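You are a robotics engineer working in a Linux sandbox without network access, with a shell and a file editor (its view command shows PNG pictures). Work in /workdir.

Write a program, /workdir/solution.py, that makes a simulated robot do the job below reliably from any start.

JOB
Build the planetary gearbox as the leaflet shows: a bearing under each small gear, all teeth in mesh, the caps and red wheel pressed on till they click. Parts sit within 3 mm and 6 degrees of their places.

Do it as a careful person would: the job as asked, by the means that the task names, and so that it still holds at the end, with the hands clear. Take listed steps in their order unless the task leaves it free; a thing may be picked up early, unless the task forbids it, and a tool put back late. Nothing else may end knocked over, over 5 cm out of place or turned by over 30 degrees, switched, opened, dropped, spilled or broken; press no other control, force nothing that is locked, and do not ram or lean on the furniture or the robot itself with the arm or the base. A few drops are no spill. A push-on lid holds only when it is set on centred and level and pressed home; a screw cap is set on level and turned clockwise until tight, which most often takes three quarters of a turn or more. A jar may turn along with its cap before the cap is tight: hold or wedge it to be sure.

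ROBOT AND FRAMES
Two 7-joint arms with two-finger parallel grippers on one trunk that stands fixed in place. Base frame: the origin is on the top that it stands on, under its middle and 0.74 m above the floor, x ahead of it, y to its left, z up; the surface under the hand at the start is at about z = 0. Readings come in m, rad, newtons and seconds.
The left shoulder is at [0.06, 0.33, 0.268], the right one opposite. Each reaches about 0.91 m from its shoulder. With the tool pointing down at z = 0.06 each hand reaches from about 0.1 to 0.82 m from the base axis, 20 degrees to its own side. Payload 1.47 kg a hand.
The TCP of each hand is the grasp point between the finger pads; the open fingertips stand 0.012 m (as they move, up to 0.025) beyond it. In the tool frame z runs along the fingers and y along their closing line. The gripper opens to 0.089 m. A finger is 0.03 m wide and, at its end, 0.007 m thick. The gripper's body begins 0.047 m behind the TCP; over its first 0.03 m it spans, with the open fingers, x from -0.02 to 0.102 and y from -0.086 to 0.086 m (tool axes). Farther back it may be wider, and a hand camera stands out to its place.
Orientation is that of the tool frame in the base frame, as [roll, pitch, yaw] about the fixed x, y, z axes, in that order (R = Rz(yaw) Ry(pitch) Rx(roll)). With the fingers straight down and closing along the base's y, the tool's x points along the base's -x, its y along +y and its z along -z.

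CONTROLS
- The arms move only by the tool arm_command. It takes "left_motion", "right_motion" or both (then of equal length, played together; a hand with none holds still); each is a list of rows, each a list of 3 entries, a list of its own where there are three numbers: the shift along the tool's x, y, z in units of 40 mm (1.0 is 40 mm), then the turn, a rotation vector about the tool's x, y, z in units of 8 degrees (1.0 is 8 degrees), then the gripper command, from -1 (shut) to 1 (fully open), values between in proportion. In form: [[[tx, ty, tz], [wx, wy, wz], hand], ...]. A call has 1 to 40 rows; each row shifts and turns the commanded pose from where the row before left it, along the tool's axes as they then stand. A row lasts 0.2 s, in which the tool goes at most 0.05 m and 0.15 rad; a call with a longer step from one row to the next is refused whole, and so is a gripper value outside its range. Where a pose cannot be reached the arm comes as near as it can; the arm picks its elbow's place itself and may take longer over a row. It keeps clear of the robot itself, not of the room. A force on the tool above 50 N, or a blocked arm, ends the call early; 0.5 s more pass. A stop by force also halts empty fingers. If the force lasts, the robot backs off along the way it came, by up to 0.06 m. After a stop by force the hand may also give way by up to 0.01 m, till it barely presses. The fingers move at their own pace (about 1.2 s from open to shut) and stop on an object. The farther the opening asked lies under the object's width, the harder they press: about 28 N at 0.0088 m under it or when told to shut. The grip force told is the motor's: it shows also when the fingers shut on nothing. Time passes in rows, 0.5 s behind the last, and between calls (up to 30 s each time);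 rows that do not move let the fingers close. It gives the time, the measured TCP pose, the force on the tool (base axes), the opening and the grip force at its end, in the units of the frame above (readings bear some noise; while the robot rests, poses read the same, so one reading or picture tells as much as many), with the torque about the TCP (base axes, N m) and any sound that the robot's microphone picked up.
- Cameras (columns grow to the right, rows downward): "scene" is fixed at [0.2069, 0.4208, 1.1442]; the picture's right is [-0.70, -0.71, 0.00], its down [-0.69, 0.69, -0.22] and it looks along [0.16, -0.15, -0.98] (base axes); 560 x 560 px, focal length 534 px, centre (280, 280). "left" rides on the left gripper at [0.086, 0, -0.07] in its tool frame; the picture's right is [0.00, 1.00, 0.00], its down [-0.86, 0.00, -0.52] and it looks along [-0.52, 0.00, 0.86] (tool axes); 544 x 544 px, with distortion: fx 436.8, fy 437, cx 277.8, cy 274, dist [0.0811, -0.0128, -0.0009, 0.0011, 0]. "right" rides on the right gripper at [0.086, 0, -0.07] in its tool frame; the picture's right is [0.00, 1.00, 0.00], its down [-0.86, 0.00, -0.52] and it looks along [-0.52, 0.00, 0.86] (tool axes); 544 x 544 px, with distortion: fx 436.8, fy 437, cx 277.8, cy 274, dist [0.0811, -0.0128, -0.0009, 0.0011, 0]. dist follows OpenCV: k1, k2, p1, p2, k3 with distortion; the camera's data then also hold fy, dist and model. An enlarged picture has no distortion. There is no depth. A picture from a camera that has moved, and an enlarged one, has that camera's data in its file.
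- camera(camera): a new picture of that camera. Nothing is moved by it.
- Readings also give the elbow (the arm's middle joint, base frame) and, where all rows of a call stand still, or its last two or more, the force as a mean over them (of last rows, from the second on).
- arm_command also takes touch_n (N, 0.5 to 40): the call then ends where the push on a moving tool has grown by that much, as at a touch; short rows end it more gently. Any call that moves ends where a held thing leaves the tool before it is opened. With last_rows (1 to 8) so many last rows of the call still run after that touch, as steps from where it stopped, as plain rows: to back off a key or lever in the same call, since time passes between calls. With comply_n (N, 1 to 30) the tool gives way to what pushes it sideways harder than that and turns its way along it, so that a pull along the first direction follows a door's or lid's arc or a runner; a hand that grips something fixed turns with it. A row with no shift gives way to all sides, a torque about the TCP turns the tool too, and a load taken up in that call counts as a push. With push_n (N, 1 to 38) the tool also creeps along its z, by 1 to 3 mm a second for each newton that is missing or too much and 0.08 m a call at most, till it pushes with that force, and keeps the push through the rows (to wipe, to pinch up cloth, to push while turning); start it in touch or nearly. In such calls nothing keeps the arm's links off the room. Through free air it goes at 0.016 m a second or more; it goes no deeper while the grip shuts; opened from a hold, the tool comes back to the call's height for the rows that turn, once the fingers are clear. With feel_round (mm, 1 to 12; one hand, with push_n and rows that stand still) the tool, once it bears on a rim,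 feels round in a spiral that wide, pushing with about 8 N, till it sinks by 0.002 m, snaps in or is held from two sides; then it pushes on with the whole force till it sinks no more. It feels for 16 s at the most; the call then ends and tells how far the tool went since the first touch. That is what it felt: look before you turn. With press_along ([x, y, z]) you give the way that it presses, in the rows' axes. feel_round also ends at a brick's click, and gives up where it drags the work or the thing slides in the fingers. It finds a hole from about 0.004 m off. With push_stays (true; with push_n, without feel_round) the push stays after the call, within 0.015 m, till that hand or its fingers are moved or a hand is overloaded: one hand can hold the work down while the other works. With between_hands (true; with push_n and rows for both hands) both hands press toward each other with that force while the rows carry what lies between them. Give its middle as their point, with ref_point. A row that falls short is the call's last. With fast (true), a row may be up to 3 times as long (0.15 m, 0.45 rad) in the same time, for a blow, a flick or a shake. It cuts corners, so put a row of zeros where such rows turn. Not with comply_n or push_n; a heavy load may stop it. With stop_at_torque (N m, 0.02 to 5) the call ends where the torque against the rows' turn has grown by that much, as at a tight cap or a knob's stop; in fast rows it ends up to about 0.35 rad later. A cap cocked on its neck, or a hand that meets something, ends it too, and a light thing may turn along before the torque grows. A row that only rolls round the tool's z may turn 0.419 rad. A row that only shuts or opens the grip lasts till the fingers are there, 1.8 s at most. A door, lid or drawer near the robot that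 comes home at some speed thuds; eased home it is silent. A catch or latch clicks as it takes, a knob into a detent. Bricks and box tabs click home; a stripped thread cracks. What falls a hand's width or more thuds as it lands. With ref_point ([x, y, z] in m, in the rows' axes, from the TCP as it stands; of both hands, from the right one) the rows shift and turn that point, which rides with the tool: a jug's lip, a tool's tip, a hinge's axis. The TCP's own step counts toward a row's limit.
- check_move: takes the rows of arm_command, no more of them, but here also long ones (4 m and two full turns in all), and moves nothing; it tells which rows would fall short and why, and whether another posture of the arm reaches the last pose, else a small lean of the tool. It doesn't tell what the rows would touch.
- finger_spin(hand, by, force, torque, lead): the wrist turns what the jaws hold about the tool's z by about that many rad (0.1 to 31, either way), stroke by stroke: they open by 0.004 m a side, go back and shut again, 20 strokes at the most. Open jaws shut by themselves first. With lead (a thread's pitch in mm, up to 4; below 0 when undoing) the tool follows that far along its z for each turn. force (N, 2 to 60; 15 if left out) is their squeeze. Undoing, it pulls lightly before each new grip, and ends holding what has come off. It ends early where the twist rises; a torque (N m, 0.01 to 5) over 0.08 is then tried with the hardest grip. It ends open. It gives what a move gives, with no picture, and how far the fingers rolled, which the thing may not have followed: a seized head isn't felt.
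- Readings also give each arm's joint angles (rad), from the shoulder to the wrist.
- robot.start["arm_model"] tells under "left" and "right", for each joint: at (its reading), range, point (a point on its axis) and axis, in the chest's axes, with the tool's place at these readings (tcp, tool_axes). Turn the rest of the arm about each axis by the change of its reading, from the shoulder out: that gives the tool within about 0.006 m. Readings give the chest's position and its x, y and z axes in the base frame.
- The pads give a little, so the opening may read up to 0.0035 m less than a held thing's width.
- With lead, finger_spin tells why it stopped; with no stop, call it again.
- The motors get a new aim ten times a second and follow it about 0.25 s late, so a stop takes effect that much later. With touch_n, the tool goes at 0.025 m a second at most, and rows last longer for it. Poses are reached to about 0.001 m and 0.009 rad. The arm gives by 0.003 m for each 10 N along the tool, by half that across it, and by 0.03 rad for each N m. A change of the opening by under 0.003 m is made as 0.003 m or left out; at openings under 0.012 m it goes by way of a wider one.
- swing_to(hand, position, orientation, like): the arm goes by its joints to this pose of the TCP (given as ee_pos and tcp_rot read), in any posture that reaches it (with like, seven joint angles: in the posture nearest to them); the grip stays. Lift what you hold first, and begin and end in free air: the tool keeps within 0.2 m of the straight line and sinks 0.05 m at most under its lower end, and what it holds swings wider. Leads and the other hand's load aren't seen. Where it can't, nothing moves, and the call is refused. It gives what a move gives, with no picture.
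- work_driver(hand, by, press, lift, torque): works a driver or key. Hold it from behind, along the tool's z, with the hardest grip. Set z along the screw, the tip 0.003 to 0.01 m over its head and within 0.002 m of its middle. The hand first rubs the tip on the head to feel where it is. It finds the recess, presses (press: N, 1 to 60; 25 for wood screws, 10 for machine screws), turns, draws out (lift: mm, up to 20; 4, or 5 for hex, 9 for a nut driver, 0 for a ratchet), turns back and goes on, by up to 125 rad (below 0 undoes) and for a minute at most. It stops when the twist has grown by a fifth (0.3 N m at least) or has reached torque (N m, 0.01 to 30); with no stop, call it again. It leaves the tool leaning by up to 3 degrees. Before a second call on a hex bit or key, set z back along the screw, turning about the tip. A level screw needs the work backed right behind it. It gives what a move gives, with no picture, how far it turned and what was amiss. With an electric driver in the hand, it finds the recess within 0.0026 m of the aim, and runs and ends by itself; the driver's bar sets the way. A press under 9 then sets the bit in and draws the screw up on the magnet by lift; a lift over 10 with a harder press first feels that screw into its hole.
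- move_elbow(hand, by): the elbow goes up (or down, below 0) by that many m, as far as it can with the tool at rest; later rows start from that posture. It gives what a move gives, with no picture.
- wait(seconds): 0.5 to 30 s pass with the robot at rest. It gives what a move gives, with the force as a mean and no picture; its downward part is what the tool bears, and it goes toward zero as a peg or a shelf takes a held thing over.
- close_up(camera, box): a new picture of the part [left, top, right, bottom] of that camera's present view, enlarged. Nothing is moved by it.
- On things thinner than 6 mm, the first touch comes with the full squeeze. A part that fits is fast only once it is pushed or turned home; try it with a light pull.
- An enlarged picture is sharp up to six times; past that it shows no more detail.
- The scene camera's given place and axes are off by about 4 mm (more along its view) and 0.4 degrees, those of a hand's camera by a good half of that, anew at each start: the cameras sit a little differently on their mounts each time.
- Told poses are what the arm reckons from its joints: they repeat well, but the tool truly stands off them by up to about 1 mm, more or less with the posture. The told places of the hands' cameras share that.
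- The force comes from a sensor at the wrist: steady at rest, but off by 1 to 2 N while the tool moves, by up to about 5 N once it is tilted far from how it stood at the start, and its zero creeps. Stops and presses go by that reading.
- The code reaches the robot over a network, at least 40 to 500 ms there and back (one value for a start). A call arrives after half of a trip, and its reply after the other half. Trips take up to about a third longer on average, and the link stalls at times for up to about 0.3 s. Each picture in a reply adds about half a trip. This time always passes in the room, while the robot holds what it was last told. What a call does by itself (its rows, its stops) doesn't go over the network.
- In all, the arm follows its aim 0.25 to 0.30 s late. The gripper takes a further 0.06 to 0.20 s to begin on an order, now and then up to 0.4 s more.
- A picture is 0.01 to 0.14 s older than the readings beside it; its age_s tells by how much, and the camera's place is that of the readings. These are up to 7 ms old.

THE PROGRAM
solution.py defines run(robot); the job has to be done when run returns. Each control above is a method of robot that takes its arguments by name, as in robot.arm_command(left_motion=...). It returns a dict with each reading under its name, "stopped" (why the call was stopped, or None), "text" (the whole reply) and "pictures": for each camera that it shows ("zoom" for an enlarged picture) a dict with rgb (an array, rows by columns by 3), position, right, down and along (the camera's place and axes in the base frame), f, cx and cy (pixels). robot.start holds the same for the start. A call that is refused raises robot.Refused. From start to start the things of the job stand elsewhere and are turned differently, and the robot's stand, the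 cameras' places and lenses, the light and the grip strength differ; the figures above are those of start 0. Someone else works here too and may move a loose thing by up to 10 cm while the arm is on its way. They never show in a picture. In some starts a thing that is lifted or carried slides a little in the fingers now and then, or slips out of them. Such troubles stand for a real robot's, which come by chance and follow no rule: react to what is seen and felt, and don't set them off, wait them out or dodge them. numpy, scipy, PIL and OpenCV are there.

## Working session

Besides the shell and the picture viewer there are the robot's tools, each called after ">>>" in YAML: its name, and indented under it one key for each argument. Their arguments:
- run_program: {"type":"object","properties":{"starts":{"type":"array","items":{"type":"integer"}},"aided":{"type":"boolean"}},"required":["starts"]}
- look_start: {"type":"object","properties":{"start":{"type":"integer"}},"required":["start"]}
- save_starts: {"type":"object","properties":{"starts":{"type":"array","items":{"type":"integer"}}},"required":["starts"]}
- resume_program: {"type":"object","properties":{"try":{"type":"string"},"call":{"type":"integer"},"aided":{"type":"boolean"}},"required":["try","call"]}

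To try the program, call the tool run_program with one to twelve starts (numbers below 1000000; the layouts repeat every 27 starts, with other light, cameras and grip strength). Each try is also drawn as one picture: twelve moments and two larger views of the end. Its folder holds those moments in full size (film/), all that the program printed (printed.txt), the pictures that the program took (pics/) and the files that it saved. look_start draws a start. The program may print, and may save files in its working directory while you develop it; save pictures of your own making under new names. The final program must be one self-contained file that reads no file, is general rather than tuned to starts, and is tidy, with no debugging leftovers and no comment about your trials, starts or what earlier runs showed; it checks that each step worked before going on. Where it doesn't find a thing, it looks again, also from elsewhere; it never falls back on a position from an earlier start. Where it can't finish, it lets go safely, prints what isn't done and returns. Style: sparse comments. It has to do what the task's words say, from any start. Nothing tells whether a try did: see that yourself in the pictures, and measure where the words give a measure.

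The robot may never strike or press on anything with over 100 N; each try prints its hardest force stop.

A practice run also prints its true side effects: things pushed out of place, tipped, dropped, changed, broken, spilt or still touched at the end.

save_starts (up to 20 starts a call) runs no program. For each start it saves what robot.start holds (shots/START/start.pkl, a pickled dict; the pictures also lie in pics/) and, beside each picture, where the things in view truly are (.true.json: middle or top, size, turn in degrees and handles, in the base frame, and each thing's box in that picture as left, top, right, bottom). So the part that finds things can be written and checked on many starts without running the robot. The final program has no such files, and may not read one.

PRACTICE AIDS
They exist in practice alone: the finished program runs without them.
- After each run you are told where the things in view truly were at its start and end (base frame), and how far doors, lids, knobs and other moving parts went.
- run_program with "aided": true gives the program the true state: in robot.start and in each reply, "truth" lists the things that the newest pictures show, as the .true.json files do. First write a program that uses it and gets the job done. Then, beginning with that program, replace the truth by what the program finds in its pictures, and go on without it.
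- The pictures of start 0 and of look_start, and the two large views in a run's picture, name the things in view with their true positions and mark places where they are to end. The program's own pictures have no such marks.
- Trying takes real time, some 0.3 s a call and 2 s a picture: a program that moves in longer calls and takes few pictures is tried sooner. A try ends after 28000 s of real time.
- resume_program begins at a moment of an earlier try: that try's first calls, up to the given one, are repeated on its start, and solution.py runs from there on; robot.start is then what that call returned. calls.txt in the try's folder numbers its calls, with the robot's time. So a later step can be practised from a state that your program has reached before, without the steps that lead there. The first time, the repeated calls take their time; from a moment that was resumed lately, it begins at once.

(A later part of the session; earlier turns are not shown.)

>>> run_program:
  starts: [61,63,64,68,71,72,73,74,77,78,79,80]
  aided: true

```text
start 61: the program did not end by itself; ended at 24385 s after 52203 calls; force stops 0; side effects: none; picture: runs/015_start61/film.png
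truly, at the start (base frame, m): gearbox base middle [0.347, 0.204, 0.03], turned -120.0 degrees; ball bearing middle [0.578, 0.256, 0.016], turned -134.0 degrees; ball bearing middle [0.55, 0.228, 0.016], turned -134.0 degrees; ball bearing middle [0.522, 0.199, 0.016], turned -134.0 degrees; ball bearing middle [0.494, 0.171, 0.016], turned -134.0 degrees; sun gear middle [0.627, 0.339, 0.025], turned -141.0 degrees; planet gear middle [0.694, 0.417, 0.013], turned 28.0 degrees; planet gear middle [0.556, 0.58, 0.013], turned 165.0 degrees; planet gear middle [0.748, 0.294, 0.013], turned -67.0 degrees; ring gear middle [0.431, 0.402, 0.008], turned 20.0 degrees; spacer middle [-0.025, 0.167, 0.015], turned -17.0 degrees; spacer middle [0.073, 0.066, 0.015], turned -78.0 degrees; spacer middle [0.206, -0.139, 0.015], turned -71.0 degrees; spacer middle [0.349, -0.149, 0.015], turned -123.0 degrees; cover frame middle [0.24, 0.057, 0.014], turned -135.0 degrees; locking cap middle [0.34, -0.019, 0.008], turned 111.0 degrees
truly, at the end (base frame, m): gearbox base middle [0.347, 0.204, 0.03], turned -120.0 degrees; ball bearing middle [0.578, 0.257, 0.016], turned -134.0 degrees; ball bearing middle [0.565, 0.246, 0.015], turned 58.0 degrees; ball bearing middle [0.378, 0.186, 0.018], turned -179.0 degrees; ball bearing middle [0.347, 0.204, 0.018], turned -119.0 degrees; sun gear middle [0.627, 0.339, 0.025], turned -141.0 degrees; planet gear middle [0.694, 0.417, 0.013], turned 28.0 degrees; planet gear middle [0.556, 0.58, 0.013], turned 165.0 degrees; planet gear middle [0.748, 0.294, 0.013], turned -67.0 degrees; ring gear middle [0.431, 0.402, 0.008], turned 20.0 degrees; spacer middle [-0.025, 0.167, 0.015], turned -17.0 degrees; spacer middle [0.073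, 0.066, 0.015], turned -78.0 degrees; spacer middle [0.206, -0.139, 0.015], turned -71.0 degrees; spacer middle [0.349, -0.149, 0.015], turned -123.0 degrees; cover frame middle [0.24, 0.057, 0.014], turned -135.0 degrees; locking cap middle [0.105, 0.018, 0.008], turned 165.0 degrees
81 the bearing has slipped out

start 63: the program ran to its end; ended at 1449 s after 701 calls; force stops 0; side effects: none; picture: runs/015_start63/film.png
truly, at the start (base frame, m): gearbox base middle [0.319, -0.111, 0.03], turned -45.0 degrees; ball bearing middle [0.276, 0.141, 0.016], turned -46.0 degrees; ball bearing middle [0.304, 0.112, 0.016], turned -46.0 degrees; ball bearing middle [0.332, 0.083, 0.016], turned -46.0 degrees; ball bearing middle [0.36, 0.055, 0.016], turned -46.0 degrees; sun gear middle [-0.022, -0.099, 0.025], turned -98.0 degrees; planet gear middle [0.182, -0.234, 0.013], turned 115.0 degrees; planet gear middle [0.147, 0.249, 0.013], turned -72.0 degrees; planet gear middle [0.122, 0.162, 0.013], turned 102.0 degrees; ring gear middle [0.185, -0.004, 0.008], turned -35.0 degrees; spacer middle [0.607, -0.218, 0.015], turned 25.0 degrees; spacer middle [0.733, -0.253, 0.015], turned 152.0 degrees; spacer middle [0.566, -0.172, 0.015], turned 13.0 degrees; spacer middle [0.629, -0.311, 0.015], turned 113.0 degrees; cover frame middle [0.442, -0.283, 0.014], turned -47.0 degrees; locking cap middle [0.532, -0.359, 0.008], turned 20.0 degrees
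truly, at the end (base frame, m): gearbox base middle [0.319, -0.112, 0.03], turned -45.0 degrees; sun gear middle [0.32, -0.112, 0.039], turned -15.0 degrees; planet gear middle [0.285, -0.103, 0.027], turned 89.0 degrees; planet gear middle [0.329, -0.146, 0.027], turned 30.0 degrees; planet gear middle [0.345, -0.086, 0.027], turned 90.0 degrees; ring gear middle [0.32, -0.111, 0.02], turned -35.0 degrees; spacer middle [0.235, -0.112, 0.027], turned 146.0 degrees; spacer middle [0.404, -0.112, 0.027], turned -27.0 degrees; spacer middle [0.32, -0.027, 0.027], turned -81.0 degrees; spacer middle [0.319, -0.197, 0.027], turned 32.0 degrees; cover frame middle [0.32, -0.111, 0.045], turned -45.0 degrees; locking cap middle [0.55, -0.321, 0.008], turned -30.0 degrees; locking cap middle [0.319, -0.027, 0.058], turned 91.0 degrees; locking cap middle [0.404, -0.112, 0.058], turned -135.0 degrees; locking cap middle [0.235, -0.112, 0.058], turned 168.0 degrees; drive wheel middle [0.481, -0.084, 0.009], turned 106.0 degrees
75 the bearing has slipped out
158 the sun has slipped out
236 the fingers met something above the planet
Stopped, as there is no way to bring the cap to its place. Not done: cap, wheel

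start 64: the program ran to its end; ended at 974 s after 374 calls; force stops 0; side effects: none; picture: runs/015_start64/film.png
truly, at the start (base frame, m): gearbox base middle [0.239, 0.15, 0.03], turned -87.0 degrees; ball bearing middle [0.432, 0.367, 0.016], turned -99.0 degrees; ball bearing middle [0.425, 0.328, 0.016], turned -99.0 degrees; ball bearing middle [0.419, 0.288, 0.016], turned -99.0 degrees; ball bearing middle [0.413, 0.249, 0.016], turned -99.0 degrees; sun gear middle [0.416, 0.623, 0.025], turned -95.0 degrees; planet gear middle [0.107, 0.419, 0.013], turned -101.0 degrees; planet gear middle [0.461, 0.484, 0.013], turned -30.0 degrees; planet gear middle [0.093, 0.551, 0.013], turned 50.0 degrees; ring gear middle [0.276, 0.363, 0.008], turned 164.0 degrees; spacer middle [0.438, 0.115, 0.015], turned -143.0 degrees; spacer middle [0.225, -0.083, 0.015], turned -76.0 degrees; spacer middle [0.332, -0.269, 0.015], turned -40.0 degrees; cover frame middle [0.358, -0.054, 0.014], turned -103.0 degrees; locking cap middle [0.532, -0.228, 0.008], turned -26.0 degrees; locking cap middle [0.207, 0.004, 0.008], turned 104.0 degrees
truly, at the end (base frame, m): gearbox base middle [0.239, 0.15, 0.03], turned -87.0 degrees; ball bearing middle [0.223, 0.118, 0.018], turned 174.0 degrees; sun gear middle [0.239, 0.15, 0.039], turned -177.0 degrees; planet gear middle [0.144, 0.125, 0.016], turned -5.0 degrees; planet gear middle [0.275, 0.152, 0.027], turned -42.0 degrees; planet gear middle [0.22, 0.18, 0.027], turned -72.0 degrees; ring gear middle [0.276, 0.363, 0.008], turned 164.0 degrees; spacer middle [0.438, 0.115, 0.015], turned -143.0 degrees; spacer middle [0.225, -0.083, 0.015], turned -76.0 degrees; spacer middle [0.332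, -0.269, 0.015], turned -40.0 degrees; cover frame middle [0.358, -0.054, 0.014], turned -103.0 degrees; locking cap middle [0.532, -0.228, 0.008], turned -26.0 degrees; locking cap middle [0.161, -0.108, 0.008], turned -100.0 degrees; locking cap middle [0.207, 0.004, 0.008], turned 104.0 degrees; locking cap middle [0.238, -0.044, 0.008], turned 14.0 degrees; drive wheel middle [0.414, -0.241, 0.009], turned 89.0 degrees
199 the planet has slipped out
205 what looked like a planet is none
213 what looked like a planet is none
Stopped, as what looked like a planet is none. Not done: planet, ring, spacer, spacer, spacer, spacer, cover, cap, cap, cap, cap, wheel

start 68: the program ran to its end; ended at 1146 s after 578 calls; force stops 0; side effects: none; picture: runs/015_start68/film.png
truly, at the start (base frame, m): gearbox base middle [0.371, 0.177, 0.03], turned -139.0 degrees; ball bearing middle [0.641, 0.337, 0.016], turned -147.0 degrees; ball bearing middle [0.608, 0.315, 0.016], turned -147.0 degrees; ball bearing middle [0.574, 0.293, 0.016], turned -147.0 degrees; ball bearing middle [0.541, 0.271, 0.016], turned -147.0 degrees; sun gear middle [0.518, 0.137, 0.025], turned 26.0 degrees; planet gear middle [0.554, 0.386, 0.013], turned 7.0 degrees; planet gear middle [0.232, 0.316, 0.013], turned -171.0 degrees; planet gear middle [0.679, 0.513, 0.013], turned 74.0 degrees; ring gear middle [0.453, 0.486, 0.008], turned 89.0 degrees; spacer middle [0.202, 0.266, 0.015], turned 77.0 degrees; spacer middle [0.24, -0.122, 0.015], turned -42.0 degrees; spacer middle [0.181, -0.192, 0.015], turned -92.0 degrees; spacer middle [0.336, -0.115, 0.015], turned 117.0 degrees; cover frame middle [0.238, 0.044, 0.014], turned -144.0 degrees; locking cap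 middle [0.187, -0.071, 0.008], turned -39.0 degrees
truly, at the end (base frame, m): gearbox base middle [0.373, 0.177, 0.03], turned -139.0 degrees; locking cap middle [0.057, -0.153, 0.009], turned -167.0 degrees; drive wheel middle [0.616, 0.174, 0.009], turned 135.0 degrees; cover rest middle [0.238, 0.044, 0.005], turned -144.0 degrees
82 the bearing does not go in
282 the spacer has slipped out
294 the spacer lies otherwise than it seemed
Stopped, as there is no way to bring the cap to its place. Not done: cap, wheel

start 71: the program ran to its end; ended at 1656 s after 734 calls; force stops 0; side effects: none; picture: runs/015_start71/film.png
truly, at the start (base frame, m): gearbox base middle [0.215, 0.043, 0.03], turned -6.0 degrees; ball bearing middle [0.387, 0.333, 0.016], turned -90.0 degrees; ball bearing middle [0.387, 0.293, 0.016], turned -90.0 degrees; ball bearing middle [0.388, 0.253, 0.016], turned -90.0 degrees; ball bearing middle [0.388, 0.213, 0.016], turned -90.0 degrees; sun gear middle [0.476, 0.418, 0.025], turned -55.0 degrees; planet gear middle [0.32, 0.418, 0.013], turned -170.0 degrees; ring gear middle [0.212, 0.233, 0.008], turned -73.0 degrees; spacer middle [0.308, -0.3, 0.015], turned -26.0 degrees; spacer middle [0.063, -0.058, 0.015], turned -71.0 degrees; spacer middle [0.193, -0.074, 0.015], turned -157.0 degrees; spacer middle [0.337, -0.395, 0.015], turned 70.0 degrees; cover frame middle [0.314, -0.15, 0.014], turned -74.0 degrees; locking cap middle [0.146, -0.183, 0.008], turned 46.0 degrees; locking cap middle [0.181, -0.137, 0.008], turned 150.0 degrees; locking cap middle [0.4, -0.299, 0.008], turned -82.0 degrees
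truly, at the end (base frame, m): gearbox base middle [0.216, 0.043, 0.03], turned -6.0 degrees; sun gear middle [0.217, 0.043, 0.039], turned -123.0 degrees; planet gear middle [0.246, 0.022, 0.027], turned -23.0 degrees; planet gear middle [0.184, 0.028, 0.027], turned -83.0 degrees; planet gear middle [0.221, 0.079, 0.027], turned 7.0 degrees; ring gear middle [0.217, 0.043, 0.02], turned -77.0 degrees; spacer middle [0.282, 0.096, 0.027], turned -91.0 degrees; spacer middle [0.15, -0.01, 0.027], turned -9.0 degrees; spacer middle [0.206, -0.051, 0.007], turned 147.0 degrees; spacer middle [0.163, 0.109, 0.027], turned -148.0 degrees; cover frame middle [0.314, -0.15, 0.014], turned -74.0 degrees; locking cap middle [0.146, -0.183, 0.008], turned 46.0 degrees; locking cap middle [0.181, -0.137, 0.008], turned 150.0 degrees; locking cap middle [0.193, -0.333, 0.008], turned 46.0 degrees; drive wheel middle [0.349, 0.065, 0.009], turned -2.0 degrees; cover rest middle [0.314, -0.15, 0.005], turned -74.0 degrees
100 the bearing has slipped out
131 the sun has slipped out
161 the planet has slipped out
Stopped, as the spacer lies otherwise than it seemed. Not done: spacer, cover, cap, cap, cap, cap, wheel

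start 72: the program ran to its end; ended at 354 s after 240 calls; force stops 0; side effects: none; picture: runs/015_start72/film.png
truly, at the start (base frame, m): gearbox base middle [0.362, 0.147, 0.03], turned -110.0 degrees; ball bearing middle [0.391, 0.447, 0.016], turned -83.0 degrees; ball bearing middle [0.396, 0.407, 0.016], turned -83.0 degrees; ball bearing middle [0.4, 0.367, 0.016], turned -83.0 degrees; ball bearing middle [0.405, 0.328, 0.016], turned -83.0 degrees; sun gear middle [0.441, 0.516, 0.025], turned -159.0 degrees; planet gear middle [0.31, 0.633, 0.013], turned -104.0 degrees; planet gear middle [0.207, 0.2, 0.013], turned -162.0 degrees; planet gear middle [0.23, 0.531, 0.013], turned 34.0 degrees; ring gear middle [0.264, 0.341, 0.008], turned -102.0 degrees; spacer middle [0.539, -0.135, 0.015], turned 90.0 degrees; spacer middle [0.436, -0.122, 0.015], turned 56.0 degrees; cover frame middle [0.319, -0.07, 0.014], turned -90.0 degrees; locking cap middle [0.364, -0.26, 0.008], turned -28.0 degrees; locking cap middle [0.452, -0.274, 0.008], turned -63.0 degrees; locking cap middle [0.416, -0.21, 0.008], turned -7.0 degrees
truly, at the end (base frame, m): gearbox base middle [0.362, 0.148, 0.03], turned -110.0 degrees; ball bearing middle [0.362, 0.148, 0.018], turned 151.0 degrees; ball bearing middle [0.334, 0.125, 0.018], turned -89.0 degrees; ball bearing middle [0.355, 0.184, 0.018], turned -89.0 degrees; ball bearing middle [0.395, 0.136, 0.018], turned 125.0 degrees; sun gear middle [0.545, 0.468, 0.014], turned -139.0 degrees; planet gear middle [0.31, 0.633, 0.013], turned -104.0 degrees; planet gear middle [0.207, 0.2, 0.013], turned -162.0 degrees; planet gear middle [0.23, 0.531, 0.013], turned 34.0 degrees; ring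 gear middle [0.264, 0.341, 0.008], turned -102.0 degrees; spacer middle [0.219, -0.176, 0.015], turned -4.0 degrees; spacer middle [0.539, -0.135, 0.015], turned 90.0 degrees; spacer middle [0.436, -0.122, 0.015], turned 56.0 degrees; cover frame middle [0.319, -0.07, 0.014], turned -90.0 degrees; locking cap middle [0.175, -0.113, 0.008], turned -48.0 degrees; locking cap middle [0.364, -0.26, 0.008], turned -28.0 degrees
68 the bearing has slipped out
126 the sun is not between the fingers
130 the sun is no longer there
Stopped, as there is no way to bring the sun to its place. Not done: sun, planet, planet, planet, ring, spacer, spacer, spacer, spacer, cover, cap, cap, cap, cap, wheel

start 73: the program ran to its end; ended at 838 s after 462 calls; force stops 0; side effects: none; picture: runs/015_start73/film.png
truly, at the start (base frame, m): gearbox base middle [0.287, 0.061, 0.03], turned 0.0 degrees; ball bearing middle [0.395, 0.3, 0.016], turned -90.0 degrees; ball bearing middle [0.395, 0.26, 0.016], turned -90.0 degrees; ball bearing middle [0.395, 0.22, 0.016], turned -90.0 degrees; ball bearing middle [0.395, 0.18, 0.016], turned -90.0 degrees; sun gear middle [0.527, 0.407, 0.025], turned -71.0 degrees; planet gear middle [0.333, 0.402, 0.013], turned 99.0 degrees; planet gear middle [0.406, 0.394, 0.013], turned -4.0 degrees; planet gear middle [0.258, 0.419, 0.013], turned 34.0 degrees; ring gear middle [0.217, 0.264, 0.008], turned -83.0 degrees; spacer middle [0.195, -0.36, 0.015], turned -137.0 degrees; spacer middle [0.111, -0.087, 0.015], turned -164.0 degrees; spacer middle [0.429, -0.283, 0.015], turned 147.0 degrees; spacer middle [0.429, -0.018, 0.015], turned -53.0 degrees; cover frame middle [0.307, -0.142, 0.012], turned -21.0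 degrees; locking cap middle [0.472, -0.268, 0.008], turned -87.0 degrees
truly, at the end (base frame, m): gearbox base middle [0.287, 0.06, 0.03], turned 0.0 degrees; ball bearing middle [0.319, 0.043, 0.018], turned -149.0 degrees; ball bearing middle [0.256, 0.042, 0.018], turned -17.0 degrees; sun gear middle [0.288, 0.06, 0.039], turned -84.0 degrees; planet gear middle [0.257, 0.033, 0.03], turned 112.0 degrees; planet gear middle [0.287, 0.097, 0.027], turned -107.0 degrees; planet gear middle [0.395, 0.408, 0.013], turned -17.0 degrees; ring gear middle [0.217, 0.264, 0.008], turned -83.0 degrees; spacer middle [0.195, -0.36, 0.015], turned -137.0 degrees; spacer middle [0.111, -0.087, 0.015], turned -164.0 degrees; spacer middle [0.429, -0.283, 0.015], turned 147.0 degrees; spacer middle [0.429, -0.018, 0.015], turned -53.0 degrees; cover frame middle [0.307, -0.142, 0.012], turned -21.0 degrees; locking cap middle [0.472, -0.268, 0.008], turned -87.0 degrees; locking cap middle [0.396, -0.34, 0.008], turned -142.0 degrees; locking cap middle [0.314, -0.27, 0.008], turned -173.0 degrees
110 the sun has slipped out
162 the planet does not go in
169 the planet does not go in
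Stopped, as the planet does not go in. Not done: planet, planet, ring, spacer, spacer, spacer, spacer, cover, cap, cap, cap, cap, wheel

start 74: the program ran to its end; ended at 1654 s after 800 calls; force stops 0; side effects: none; picture: runs/015_start74/film.png
truly, at the start (base frame, m): gearbox base middle [0.379, -0.257, 0.03], turned -46.0 degrees; ball bearing middle [0.38, -0.093, 0.016], turned -51.0 degrees; ball bearing middle [0.405, -0.124, 0.016], turned -51.0 degrees; sun gear middle [0.078, 0.091, 0.025], turned 41.0 degrees; planet gear middle [0.101, -0.201, 0.013], turned -48.0 degrees; planet gear middle [0.193, -0.015, 0.013], turned -104.0 degrees; planet gear middle [-0.002, -0.149, 0.013], turned -108.0 degrees; ring gear middle [0.236, -0.149, 0.008], turned -145.0 degrees; spacer middle [0.781, -0.469, 0.015], turned 168.0 degrees; spacer middle [0.611, -0.478, 0.015], turned -137.0 degrees; spacer middle [0.571, -0.216, 0.015], turned -49.0 degrees; spacer middle [0.514, -0.553, 0.015], turned 119.0 degrees; cover frame middle [0.43, -0.464, 0.011], turned -37.0 degrees; locking cap middle [0.785, -0.367, 0.008], turned -42.0 degrees; locking cap middle [0.589, -0.281, 0.008], turned 69.0 degrees; locking cap middle [0.665, -0.588, 0.008], turned -29.0 degrees
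truly, at the end (base frame, m): gearbox base middle [0.38, -0.257, 0.03], turned -46.0 degrees; ring gear middle [0.381, -0.258, 0.02], turned -106.0 degrees; spacer middle [0.296, -0.256, 0.027], turned 116.0 degrees; spacer middle [0.379, -0.342, 0.027], turned -73.0 degrees; spacer middle [0.465, -0.259, 0.027], turned 149.0 degrees; cover frame middle [0.381, -0.257, 0.045], turned 44.0 degrees; locking cap middle [0.381, -0.173, 0.058], turned 39.0 degrees; locking cap middle [0.465, -0.259, 0.058], turned -152.0 degrees; locking cap middle [0.627, -0.673, 0.009], turned -108.0 degrees; drive wheel middle [0.297, -0.41, 0.009], turned -71.0 degrees; mug middle [0.226, 0.438, 0.048], turned -115.0 degrees; cover rest middle [0.509, -0.396, 0.005], turned -45.0 degrees
217 the planet has slipped out
286 the planet is not between the fingers
290 the planet is no longer there
Stopped, as there is no way to bring the cap to its place. Not done: cap, cap, wheel

start 77: the program ran to its end; ended at 794 s after 302 calls; force stops 0; side effects: none; picture: runs/015_start77/film.png
truly, at the start (base frame, m): gearbox base middle [0.382, 0.099, 0.03], turned 11.0 degrees; ball bearing middle [0.522, -0.151, 0.016], turned 141.0 degrees; ball bearing middle [0.491, -0.126, 0.016], turned 141.0 degrees; ball bearing middle [0.459, -0.101, 0.016], turned 141.0 degrees; ball bearing middle [0.428, -0.076, 0.016], turned 141.0 degrees; sun gear middle [0.598, -0.097, 0.025], turned -152.0 degrees; planet gear middle [0.596, 0.284, 0.013], turned -36.0 degrees; planet gear middle [0.739, 0.095, 0.013], turned -124.0 degrees; planet gear middle [0.707, -0.074, 0.013], turned -80.0 degrees; ring gear middle [0.561, 0.065, 0.008], turned 99.0 degrees;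 spacer middle [0.067, -0.137, 0.015], turned 11.0 degrees; spacer middle [0.064, 0.228, 0.015], turned -49.0 degrees; spacer middle [0.054, -0.206, 0.015], turned 103.0 degrees; spacer middle [-0.038, 0.092, 0.015], turned 38.0 degrees; cover frame middle [0.197, 0.013, 0.014], turned -177.0 degrees; locking cap middle [0.186, -0.097, 0.008], turned -149.0 degrees
truly, at the end (base frame, m): 
95 the bearing has slipped out
123 the sun has slipped out
131 the sun is no longer there
Stopped, as there is no way to bring the planet to its place. Not done: planet, ring, spacer, spacer, spacer, spacer, cover, cap, cap, cap, cap, wheel

start 78: the program ran to its end; ended at 936 s after 435 calls; force stops 0; side effects: none; picture: runs/015_start78/film.png
truly, at the start (base frame, m): gearbox base middle [0.388, 0.234, 0.03], turned -139.0 degrees; ball bearing middle [0.656, 0.382, 0.016], turned -116.0 degrees; ball bearing middle [0.639, 0.346, 0.016], turned -116.0 degrees; ball bearing middle [0.621, 0.31, 0.016], turned -116.0 degrees; ball bearing middle [0.604, 0.274, 0.016], turned -116.0 degrees; sun gear middle [0.417, 0.612, 0.025], turned 158.0 degrees; planet gear middle [0.513, 0.441, 0.013], turned 38.0 degrees; planet gear middle [0.667, 0.645, 0.013], turned -26.0 degrees; planet gear middle [0.623, 0.519, 0.013], turned -154.0 degrees; ring gear middle [0.335, 0.471, 0.008], turned 83.0 degrees; spacer middle [0.263, -0.101, 0.015], turned 172.0 degrees; spacer middle [0.212, 0.262, 0.015], turned 176.0 degrees; cover frame middle [0.27, 0.038, 0.012], turned -137.0 degrees; locking cap middle [0.133, -0.011, 0.008], turned -128.0 degrees; locking cap middle [0.18, 0.371, 0.008], turned 10.0 degrees; locking cap middle [0.08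, 0.087, 0.008], turned 92.0 degrees
truly, at the end (base frame, m): gearbox base middle [0.388, 0.234, 0.03], turned -139.0 degrees; ball bearing middle [0.353, 0.228, 0.018], turned -114.0 degrees; sun gear middle [0.388, 0.234, 0.039], turned 131.0 degrees; planet gear middle [0.504, 0.472, 0.016], turned 9.0 degrees; planet gear middle [0.4, 0.268, 0.027], turned -4.0 degrees; planet gear middle [0.412, 0.207, 0.027], turned 146.0 degrees; ring gear middle [0.335, 0.471, 0.008], turned 83.0 degrees; spacer middle [0.263, -0.101, 0.015], turned 172.0 degrees; spacer middle [0.212, 0.262, 0.015], turned 176.0 degrees; cover frame middle [0.27, 0.038, 0.012], turned -137.0 degrees; locking cap middle [0.133, -0.011, 0.008], turned -128.0 degrees; locking cap middle [0.18, 0.371, 0.008], turned 10.0 degrees; locking cap middle [0.08, 0.087, 0.008], turned 92.0 degrees; locking cap middle [0.198, -0.051, 0.008], turned -60.0 degrees; drive wheel middle [0.265, 0.318, 0.009], turned -25.0 degrees; bearing holder middle [0.63, 0.328, 0.009], turned -116.0 degrees
124 the sun has slipped out
153 the planet has slipped out
159 what looked like a planet is none
Stopped, as what looked like a planet is none. Not done: planet, ring, spacer, spacer, spacer, spacer, cover, cap, cap, cap, cap, wheel

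start 79: the program ran to its end; ended at 1533 s after 613 calls; force stops 0; side effects: none; picture: runs/015_start79/film.png
truly, at the start (base frame, m): gearbox base middle [0.358, 0.196, 0.03], turned -137.0 degrees; ball bearing middle [0.597, 0.195, 0.016], turned -146.0 degrees; ball bearing middle [0.563, 0.172, 0.016], turned -146.0 degrees; ball bearing middle [0.53, 0.15, 0.016], turned -146.0 degrees; ball bearing middle [0.497, 0.127, 0.016], turned -146.0 degrees; sun gear middle [0.681, 0.546, 0.025], turned -71.0 degrees; planet gear middle [0.626, 0.505, 0.013], turned 118.0 degrees; planet gear middle [0.633, 0.266, 0.013], turned -3.0 degrees; planet gear middle [0.271, 0.492, 0.013], turned -131.0 degrees; ring gear middle [0.47, 0.334, 0.008], turned -133.0 degrees; spacer middle [0.111, -0.127, 0.015], turned 100.0 degrees; spacer middle [-0.026, -0.083, 0.015], turned 26.0 degrees; spacer middle [0.254, 0.283, 0.015], turned 151.0 degrees; cover frame middle [0.197, 0.049, 0.014], turned -149.0 degrees; locking cap middle [0.216, -0.215, 0.008], turned 39.0 degrees; locking cap middle [0.448, 0.045, 0.008], turned 136.0 degrees
truly, at the end (base frame, m): gearbox base middle [0.358, 0.196, 0.03], turned -137.0 degrees; ball bearing middle [0.323, 0.188, 0.018], turned -165.0 degrees; sun gear middle [0.358, 0.196, 0.039], turned -77.0 degrees; planet gear middle [0.383, 0.169, 0.027], turned 58.0 degrees; planet gear middle [0.369, 0.231, 0.027], turned 58.0 degrees; planet gear middle [0.27, 0.56, 0.013], turned -85.0 degrees; ring gear middle [0.47, 0.334, 0.008], turned -133.0 degrees; spacer middle [0.111, -0.127, 0.015], turned 100.0 degrees; spacer middle [-0.026, -0.083, 0.015], turned 26.0 degrees; spacer middle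 [0.0, 0.102, 0.015], turned -139.0 degrees; spacer middle [0.254, 0.283, 0.015], turned 151.0 degrees; cover frame middle [0.197, 0.049, 0.014], turned -149.0 degrees; locking cap middle [0.216, -0.215, 0.008], turned 39.0 degrees; locking cap middle [0.448, 0.045, 0.008], turned 136.0 degrees; locking cap middle [0.077, -0.088, 0.008], turned 105.0 degrees; locking cap middle [0.322, -0.076, 0.008], turned -107.0 degrees
76 the bearing has slipped out
109 the bearing has slipped out
196 the planet is not between the fingers
Stopped, as the planet lies otherwise than it seemed. Not done: planet, ring, spacer, spacer, spacer, spacer, cover, cap, cap, cap, cap, wheel

start 80: the program did not end by itself; ended at 27872 s after 36411 calls; force stops 0; side effects: none; picture: runs/015_start80/film.png
truly, at the start (base frame, m): gearbox base middle [0.304, 0.203, 0.03], turned -128.0 degrees; ball bearing middle [0.576, 0.323, 0.016], turned -126.0 degrees; ball bearing middle [0.552, 0.291, 0.016], turned -126.0 degrees; ball bearing middle [0.529, 0.258, 0.016], turned -126.0 degrees; ball bearing middle [0.506, 0.226, 0.016], turned -126.0 degrees; sun gear middle [0.504, 0.616, 0.025], turned -155.0 degrees; planet gear middle [0.276, 0.486, 0.013], turned 95.0 degrees; planet gear middle [0.643, 0.28, 0.013], turned -127.0 degrees; planet gear middle [0.65, 0.379, 0.013], turned -158.0 degrees; ring gear middle [0.393, 0.357, 0.008], turned -130.0 degrees; spacer middle [0.112, 0.211, 0.015], turned -124.0 degrees; spacer middle [0.255, -0.072, 0.015], turned -76.0 degrees; spacer middle [0.394, 0.126, 0.015], turned -115.0 degrees; cover frame middle [0.17, 0.057, 0.014], turned -135.0 degrees; locking cap middle [0.182, 0.301, 0.008], turned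 -103.0 degrees; locking cap middle [0.167, -0.097, 0.008], turned 158.0 degrees
truly, at the end (base frame, m): gearbox base middle [0.304, 0.203, 0.03], turned -128.0 degrees; ball bearing middle [0.536, 0.317, 0.004], turned -43.0 degrees; ball bearing middle [0.552, 0.291, 0.016], turned -126.0 degrees; ball bearing middle [0.529, 0.258, 0.016], turned -126.0 degrees; ball bearing middle [0.304, 0.203, 0.018], turned -103.0 degrees; sun gear middle [0.504, 0.616, 0.025], turned -155.0 degrees; planet gear middle [0.276, 0.486, 0.013], turned 95.0 degrees; planet gear middle [0.643, 0.28, 0.013], turned -127.0 degrees; planet gear middle [0.65, 0.379, 0.013], turned -158.0 degrees; ring gear middle [0.393, 0.357, 0.008], turned -130.0 degrees; spacer middle [0.112, 0.211, 0.015], turned -124.0 degrees; spacer middle [-0.082, 0.103, 0.015], turned -22.0 degrees; spacer middle [0.255, -0.072, 0.015], turned -76.0 degrees; spacer middle [0.394, 0.126, 0.015], turned -115.0 degrees; cover frame middle [0.17, 0.057, 0.014], turned -135.0 degrees; locking cap middle [0.182, 0.301, 0.008], turned -103.0 degrees
72 the bearing has slipped out
```

```bash
cd /workdir; ls; df -h . | tail -1; du -sh runs/* | tail -30; wc -l dev/*.py
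```

```text
__pycache__
dev
pics
runs
shots
solution.py
start0
tmp
/dev/vda        252G  7.3G   74G   9% /
66M	runs/012_start66
111M	runs/012_start67
109M	runs/012_start69
4.1M	runs/013_start1
4.0M	runs/013_start16
4.0M	runs/013_start19
163M	runs/014_start28
175M	runs/014_start35
152M	runs/014_start42
177M	runs/014_start50
178M	runs/014_start54
178M	runs/014_start55
170M	runs/014_start56
175M	runs/014_start59
190M	runs/014_start60
262M	runs/014_start62
162M	runs/014_start65
164M	runs/014_start66
89M	runs/015_start61
248M	runs/015_start63
160M	runs/015_start64
225M	runs/015_start68
257M	runs/015_start71
120M	runs/015_start72
171M	runs/015_start73
290M	runs/015_start74
144M	runs/015_start77
227M	runs/015_start78
263M	runs/015_start79
55M	runs/015_start80
    25 dev/cam.py
    17 dev/colours.py
    60 dev/dims.py
    43 dev/dims2.py
    30 dev/e_drop.py
    61 dev/e_log.py
    73 dev/e_probe.py
    33 dev/e_survey.py
    19 dev/insp.py
     9 dev/mont.py
   103 dev/p1_geometry.py
   192 dev/p2_parts.py
   192 dev/p3_arms.py
   192 dev/p4_views.py
   182 dev/p5_finding.py
   137 dev/p6_control.py
   308 dev/p7_table.py
   449 dev/p8_skills.py
   230 dev/p9_job.py
    28 dev/replay.py
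    22 dev/state.py
    35 dev/x0.py
    28 dev/x1.py
  2468 total
```

```bash
cd /workdir; ls -la runs/015_start61 | head -8; ls -la runs/015_start61/log.txt runs/015_start80/log.txt; head -c 20000 runs/015_start80/log.txt | tail -n 40 | cut -c1-220; echo ....; tail -n 8 runs/015_start80/log.txt | cut -c1-220; tail -n 5 runs/015_start80/calls.txt | cut -c1-200; sed -n 150,175p runs/015_start80/calls.txt | cut -c1-160
```

```text
total 62928
drwxr-xr-x  4 agent agent    4096 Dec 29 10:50 .
drwxr-xr-x 61 agent agent    4096 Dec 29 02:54 ..
-rw-r--r--  1 agent agent  632242 Jan  1  1970 calls.txt
drwxr-xr-x  2 agent agent    4096 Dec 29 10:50 film
-rw-r--r--  1 agent agent  886962 Jan  1  1970 film.png
-rw-r--r--  1 agent agent 3804099 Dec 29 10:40 log.txt
-rw-r--r--  1 agent agent  892163 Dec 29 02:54 p001.pkl
-rw-r--r-- 1 agent agent 3804099 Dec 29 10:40 runs/015_start61/log.txt
-rw-r--r-- 1 agent agent 2651824 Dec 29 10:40 runs/015_start80/log.txt
[203 419s p36] REFUSED left [1.19,0.14,0.13,1.60,-0.01,1.40,1.51] [1.31,0.14,0.00,1.59,-0.00,1.41,1.50] [0.34,-0.99,0.01,2.73,0.01,1.40,-0.01]
[204 421s p36] REFUSED left [1.19,0.14,0.13,1.60,-0.01,1.40,1.51] [1.31,0.14,0.00,1.59,-0.00,1.41,1.50] [0.34,-0.99,0.01,2.73,0.01,1.40,-0.01]
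[205 422s p36] REFUSED left [1.19,0.14,0.13,1.60,-0.01,1.40,1.51] [1.31,0.14,0.00,1.59,-0.00,1.41,1.50] [0.34,-0.99,0.01,2.73,0.01,1.40,-0.01]
[206 424s p36] REFUSED left [1.19,0.14,0.13,1.60,-0.01,1.40,1.51] [1.31,0.14,0.00,1.59,-0.00,1.41,1.50] [0.34,-0.99,0.01,2.73,0.01,1.40,-0.01]
[207 425s p36] REFUSED left [1.19,0.14,0.13,1.60,-0.01,1.40,1.51] [1.31,0.14,0.00,1.59,-0.00,1.41,1.50] [0.34,-0.99,0.01,2.73,0.01,1.40,-0.01]
[208 427s p36] REFUSED left [1.19,0.14,0.13,1.60,-0.01,1.40,1.51] [1.31,0.14,0.00,1.59,-0.00,1.41,1.50] [0.34,-0.99,0.01,2.73,0.01,1.40,-0.01]
[209 428s p36] REFUSED left [1.19,0.14,0.13,1.60,-0.01,1.40,1.51] [1.31,0.14,0.00,1.59,-0.00,1.41,1.50] [0.34,-0.99,0.01,2.73,0.01,1.40,-0.01]
[210 430s p36] REFUSED left [1.19,0.14,0.13,1.60,-0.01,1.40,1.51] [1.31,0.14,0.00,1.59,-0.00,1.41,1.50] [0.34,-0.99,0.01,2.73,0.01,1.40,-0.01]
[211 432s p36] REFUSED left [1.19,0.14,0.13,1.60,-0.01,1.40,1.51] [1.31,0.14,0.00,1.59,-0.00,1.41,1.50] [0.34,-0.99,0.01,2.73,0.01,1.40,-0.01]
[212 433s p36] REFUSED left [1.19,0.14,0.13,1.60,-0.01,1.40,1.51] [1.31,0.14,0.00,1.59,-0.00,1.41,1.50] [0.34,-0.99,0.01,2.73,0.01,1.40,-0.01]
[213 435s p36] REFUSED left [1.19,0.14,0.13,1.60,-0.01,1.40,1.51] [1.31,0.14,0.00,1.59,-0.00,1.41,1.50] [0.34,-0.99,0.01,2.73,0.01,1.40,-0.01]
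[214 436s p36] REFUSED left [1.19,0.14,0.13,1.60,-0.01,1.40,1.51] [1.31,0.14,0.00,1.59,-0.00,1.41,1.50] [0.34,-0.99,0.01,2.73,0.01,1.40,-0.01]
[215 438s p36] REFUSED left [1.19,0.14,0.13,1.60,-0.01,1.40,1.51] [1.31,0.14,0.00,1.59,-0.00,1.41,1.50] [0.34,-0.99,0.01,2.73,0.01,1.40,-0.01]
[216 439s p36] REFUSED left [1.19,0.14,0.13,1.60,-0.01,1.40,1.51] [1.31,0.14,0.00,1.59,-0.00,1.41,1.50] [0.34,-0.99,0.01,2.73,0.01,1.40,-0.01]
[217 441s p36] REFUSED left [1.19,0.14,0.13,1.60,-0.01,1.40,1.51] [1.31,0.14,0.00,1.59,-0.00,1.41,1.50] [0.34,-0.99,0.01,2.73,0.01,1.40,-0.01]
[218 442s p36] REFUSED left [1.19,0.14,0.13,1.60,-0.01,1.40,1.51] [1.31,0.14,0.00,1.59,-0.00,1.41,1.50] [0.34,-0.99,0.01,2.73,0.01,1.40,-0.01]
[219 444s p36] REFUSED left [1.19,0.14,0.13,1.60,-0.01,1.40,1.51] [1.31,0.14,0.00,1.59,-0.00,1.41,1.50] [0.34,-0.99,0.01,2.73,0.01,1.40,-0.01]
[220 446s p36] REFUSED left [1.19,0.14,0.13,1.60,-0.01,1.40,1.51] [1.31,0.14,0.00,1.59,-0.00,1.41,1.50] [0.34,-0.99,0.01,2.73,0.01,1.40,-0.01]
[221 447s p36] REFUSED left [1.19,0.14,0.13,1.60,-0.01,1.40,1.51] [1.31,0.14,0.00,1.59,-0.00,1.41,1.50] [0.34,-0.99,0.01,2.73,0.01,1.40,-0.01]
[222 448s p36] REFUSED left [1.19,0.14,0.13,1.60,-0.01,1.40,1.51] [1.31,0.14,0.00,1.59,-0.00,1.41,1.50] [0.34,-0.99,0.01,2.73,0.01,1.40,-0.01]
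[223 450s p36] REFUSED left [1.19,0.14,0.13,1.60,-0.01,1.40,1.51] [1.31,0.14,0.00,1.59,-0.00,1.41,1.50] [0.34,-0.99,0.01,2.73,0.01,1.40,-0.01]
[224 452s p36] REFUSED left [1.19,0.14,0.13,1.60,-0.01,1.40,1.51] [1.31,0.14,0.00,1.59,-0.00,1.41,1.50] [0.34,-0.99,0.01,2.73,0.01,1.40,-0.01]
[225 453s p36] REFUSED left [1.19,0.14,0.13,1.60,-0.01,1.40,1.51] [1.31,0.14,0.00,1.59,-0.00,1.41,1.50] [0.34,-0.99,0.01,2.73,0.01,1.40,-0.01]
[226 455s p36] REFUSED left [1.19,0.14,0.13,1.60,-0.01,1.40,1.51] [1.31,0.14,0.00,1.59,-0.00,1.41,1.50] [0.34,-0.99,0.01,2.73,0.01,1.40,-0.01]
[227 456s p36] REFUSED left [1.19,0.14,0.13,1.60,-0.01,1.40,1.51] [1.31,0.14,0.00,1.59,-0.00,1.41,1.50] [0.34,-0.99,0.01,2.73,0.01,1.40,-0.01]
[228 458s p36] REFUSED left [1.19,0.14,0.13,1.60,-0.01,1.40,1.51] [1.31,0.14,0.00,1.59,-0.00,1.41,1.50] [0.34,-0.99,0.01,2.73,0.01,1.40,-0.01]
[229 459s p36] REFUSED left [1.19,0.14,0.13,1.60,-0.01,1.40,1.51] [1.31,0.14,0.00,1.59,-0.00,1.41,1.50] [0.34,-0.99,0.01,2.73,0.01,1.40,-0.01]
[230 461s p36] REFUSED left [1.19,0.14,0.13,1.60,-0.01,1.40,1.51] [1.31,0.14,0.00,1.59,-0.00,1.41,1.50] [0.34,-0.99,0.01,2.73,0.01,1.40,-0.01]
[231 462s p36] REFUSED left [1.19,0.14,0.13,1.60,-0.01,1.40,1.51] [1.31,0.14,0.00,1.59,-0.00,1.41,1.50] [0.34,-0.99,0.01,2.73,0.01,1.40,-0.01]
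[232 464s p36] REFUSED left [1.19,0.14,0.13,1.60,-0.01,1.40,1.51] [1.31,0.14,0.00,1.59,-0.00,1.41,1.50] [0.34,-0.99,0.01,2.73,0.01,1.40,-0.01]
[233 465s p36] REFUSED left [1.19,0.14,0.13,1.60,-0.01,1.40,1.51] [1.31,0.14,0.00,1.59,-0.00,1.41,1.50] [0.34,-0.99,0.01,2.73,0.01,1.40,-0.01]
[234 467s p36] REFUSED left [1.19,0.14,0.13,1.60,-0.01,1.40,1.51] [1.31,0.14,0.00,1.59,-0.00,1.41,1.50] [0.34,-0.99,0.01,2.73,0.01,1.40,-0.01]
[235 468s p36] REFUSED left [1.19,0.14,0.13,1.60,-0.01,1.40,1.51] [1.31,0.14,0.00,1.59,-0.00,1.41,1.50] [0.34,-0.99,0.01,2.73,0.01,1.40,-0.01]
[236 470s p36] REFUSED left [1.19,0.14,0.13,1.60,-0.01,1.40,1.51] [1.31,0.14,0.00,1.59,-0.00,1.41,1.50] [0.34,-0.99,0.01,2.73,0.01,1.40,-0.01]
[237 471s p36] REFUSED left [1.19,0.14,0.13,1.60,-0.01,1.40,1.51] [1.31,0.14,0.00,1.59,-0.00,1.41,1.50] [0.34,-0.99,0.01,2.73,0.01,1.40,-0.01]
[238 473s p36] REFUSED left [1.19,0.14,0.13,1.60,-0.01,1.40,1.51] [1.31,0.14,0.00,1.59,-0.00,1.41,1.50] [0.34,-0.99,0.01,2.73,0.01,1.40,-0.01]
[239 474s p36] REFUSED left [1.19,0.14,0.13,1.60,-0.01,1.40,1.51] [1.31,0.14,0.00,1.59,-0.00,1.41,1.50] [0.34,-0.99,0.01,2.73,0.01,1.40,-0.01]
[240 476s p36] REFUSED left [1.19,0.14,0.13,1.60,-0.01,1.40,1.51] [1.31,0.14,0.00,1.59,-0.00,1.41,1.50] [0.34,-0.99,0.01,2.73,0.01,1.40,-0.01]
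[241 477s p36] REFUSED left [1.19,0.14,0.13,1.60,-0.01,1.40,1.51] [1.31,0.14,0.00,1.59,-0.00,1.41,1.50] [0.34,-0.99,0.01,2.73,0.01,1.40,-0.01]
[242 479s p36] REFUSED left [1.19,0.14,0.13,1.60,-0.01,1.40,1.51] [1.31,0.14,0.00,1.59,-0.00,1.41,1.50] [0.34,-0.99,0.01,2.73,0.01,1.40,-0.01
....
[18255 27860s p36] REFUSED left [1.19,0.14,0.13,1.60,-0.01,1.40,1.51] [1.31,0.14,0.00,1.59,-0.00,1.41,1.50] [0.34,-0.99,0.01,2.73,0.01,1.40,-0.01]
[18256 27862s p36] REFUSED left [1.19,0.14,0.13,1.60,-0.01,1.40,1.51] [1.31,0.14,0.00,1.59,-0.00,1.41,1.50] [0.34,-0.99,0.01,2.73,0.01,1.40,-0.01]
[18257 27863s p36] REFUSED left [1.19,0.14,0.13,1.60,-0.01,1.40,1.51] [1.31,0.14,0.00,1.59,-0.00,1.41,1.50] [0.34,-0.99,0.01,2.73,0.01,1.40,-0.01]
[18258 27865s p36] REFUSED left [1.19,0.14,0.13,1.60,-0.01,1.40,1.51] [1.31,0.14,0.00,1.59,-0.00,1.41,1.50] [0.34,-0.99,0.01,2.73,0.01,1.40,-0.01]
[18259 27866s p36] REFUSED left [1.19,0.14,0.13,1.60,-0.01,1.40,1.51] [1.31,0.14,0.00,1.59,-0.00,1.41,1.50] [0.34,-0.99,0.01,2.73,0.01,1.40,-0.01]
[18260 27868s p36] REFUSED left [1.19,0.14,0.13,1.60,-0.01,1.40,1.51] [1.31,0.14,0.00,1.59,-0.00,1.41,1.50] [0.34,-0.99,0.01,2.73,0.01,1.40,-0.01]
[18261 27869s p36] REFUSED left [1.19,0.14,0.13,1.60,-0.01,1.40,1.51] [1.31,0.14,0.00,1.59,-0.00,1.41,1.50] [0.34,-0.99,0.01,2.73,0.01,1.40,-0.01]
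[18262 27871s p36] REFUSED left [1.19,0.14,0.13,1.60,-0.01,1.40,1.51] [1.31,0.14,0.00,1.59,-0.00,1.41,1.50] [0.34,-0.99,0.01,2.73,0.01,1.40,-0.01]
18259 27866.1 s swing_to
18260 27867.6 s swing_to
18261 27869.1 s swing_to
18262 27870.7 s swing_to
18263 27872.2 s swing_to
150 337.8 s swing_to
151 339.3 s swing_to
152 341.0 s swing_to
153 342.5 s swing_to
154 344.0 s swing_to
155 345.5 s swing_to
156 347.0 s swing_to
157 348.6 s swing_to
158 350.1 s swing_to
159 351.6 s swing_to
160 353.2 s swing_to
161 354.6 s swing_to
162 356.2 s swing_to
163 357.6 s swing_to
164 359.2 s swing_to
165 360.8 s swing_to
166 362.4 s swing_to
167 363.9 s swing_to
168 365.5 s swing_to
169 367.0 s swing_to
170 368.5 s swing_to
171 370.1 s swing_to
172 371.6 s swing_to
173 373.2 s swing_to
174 374.7 s swing_to
175 376.2 s swing_to
```

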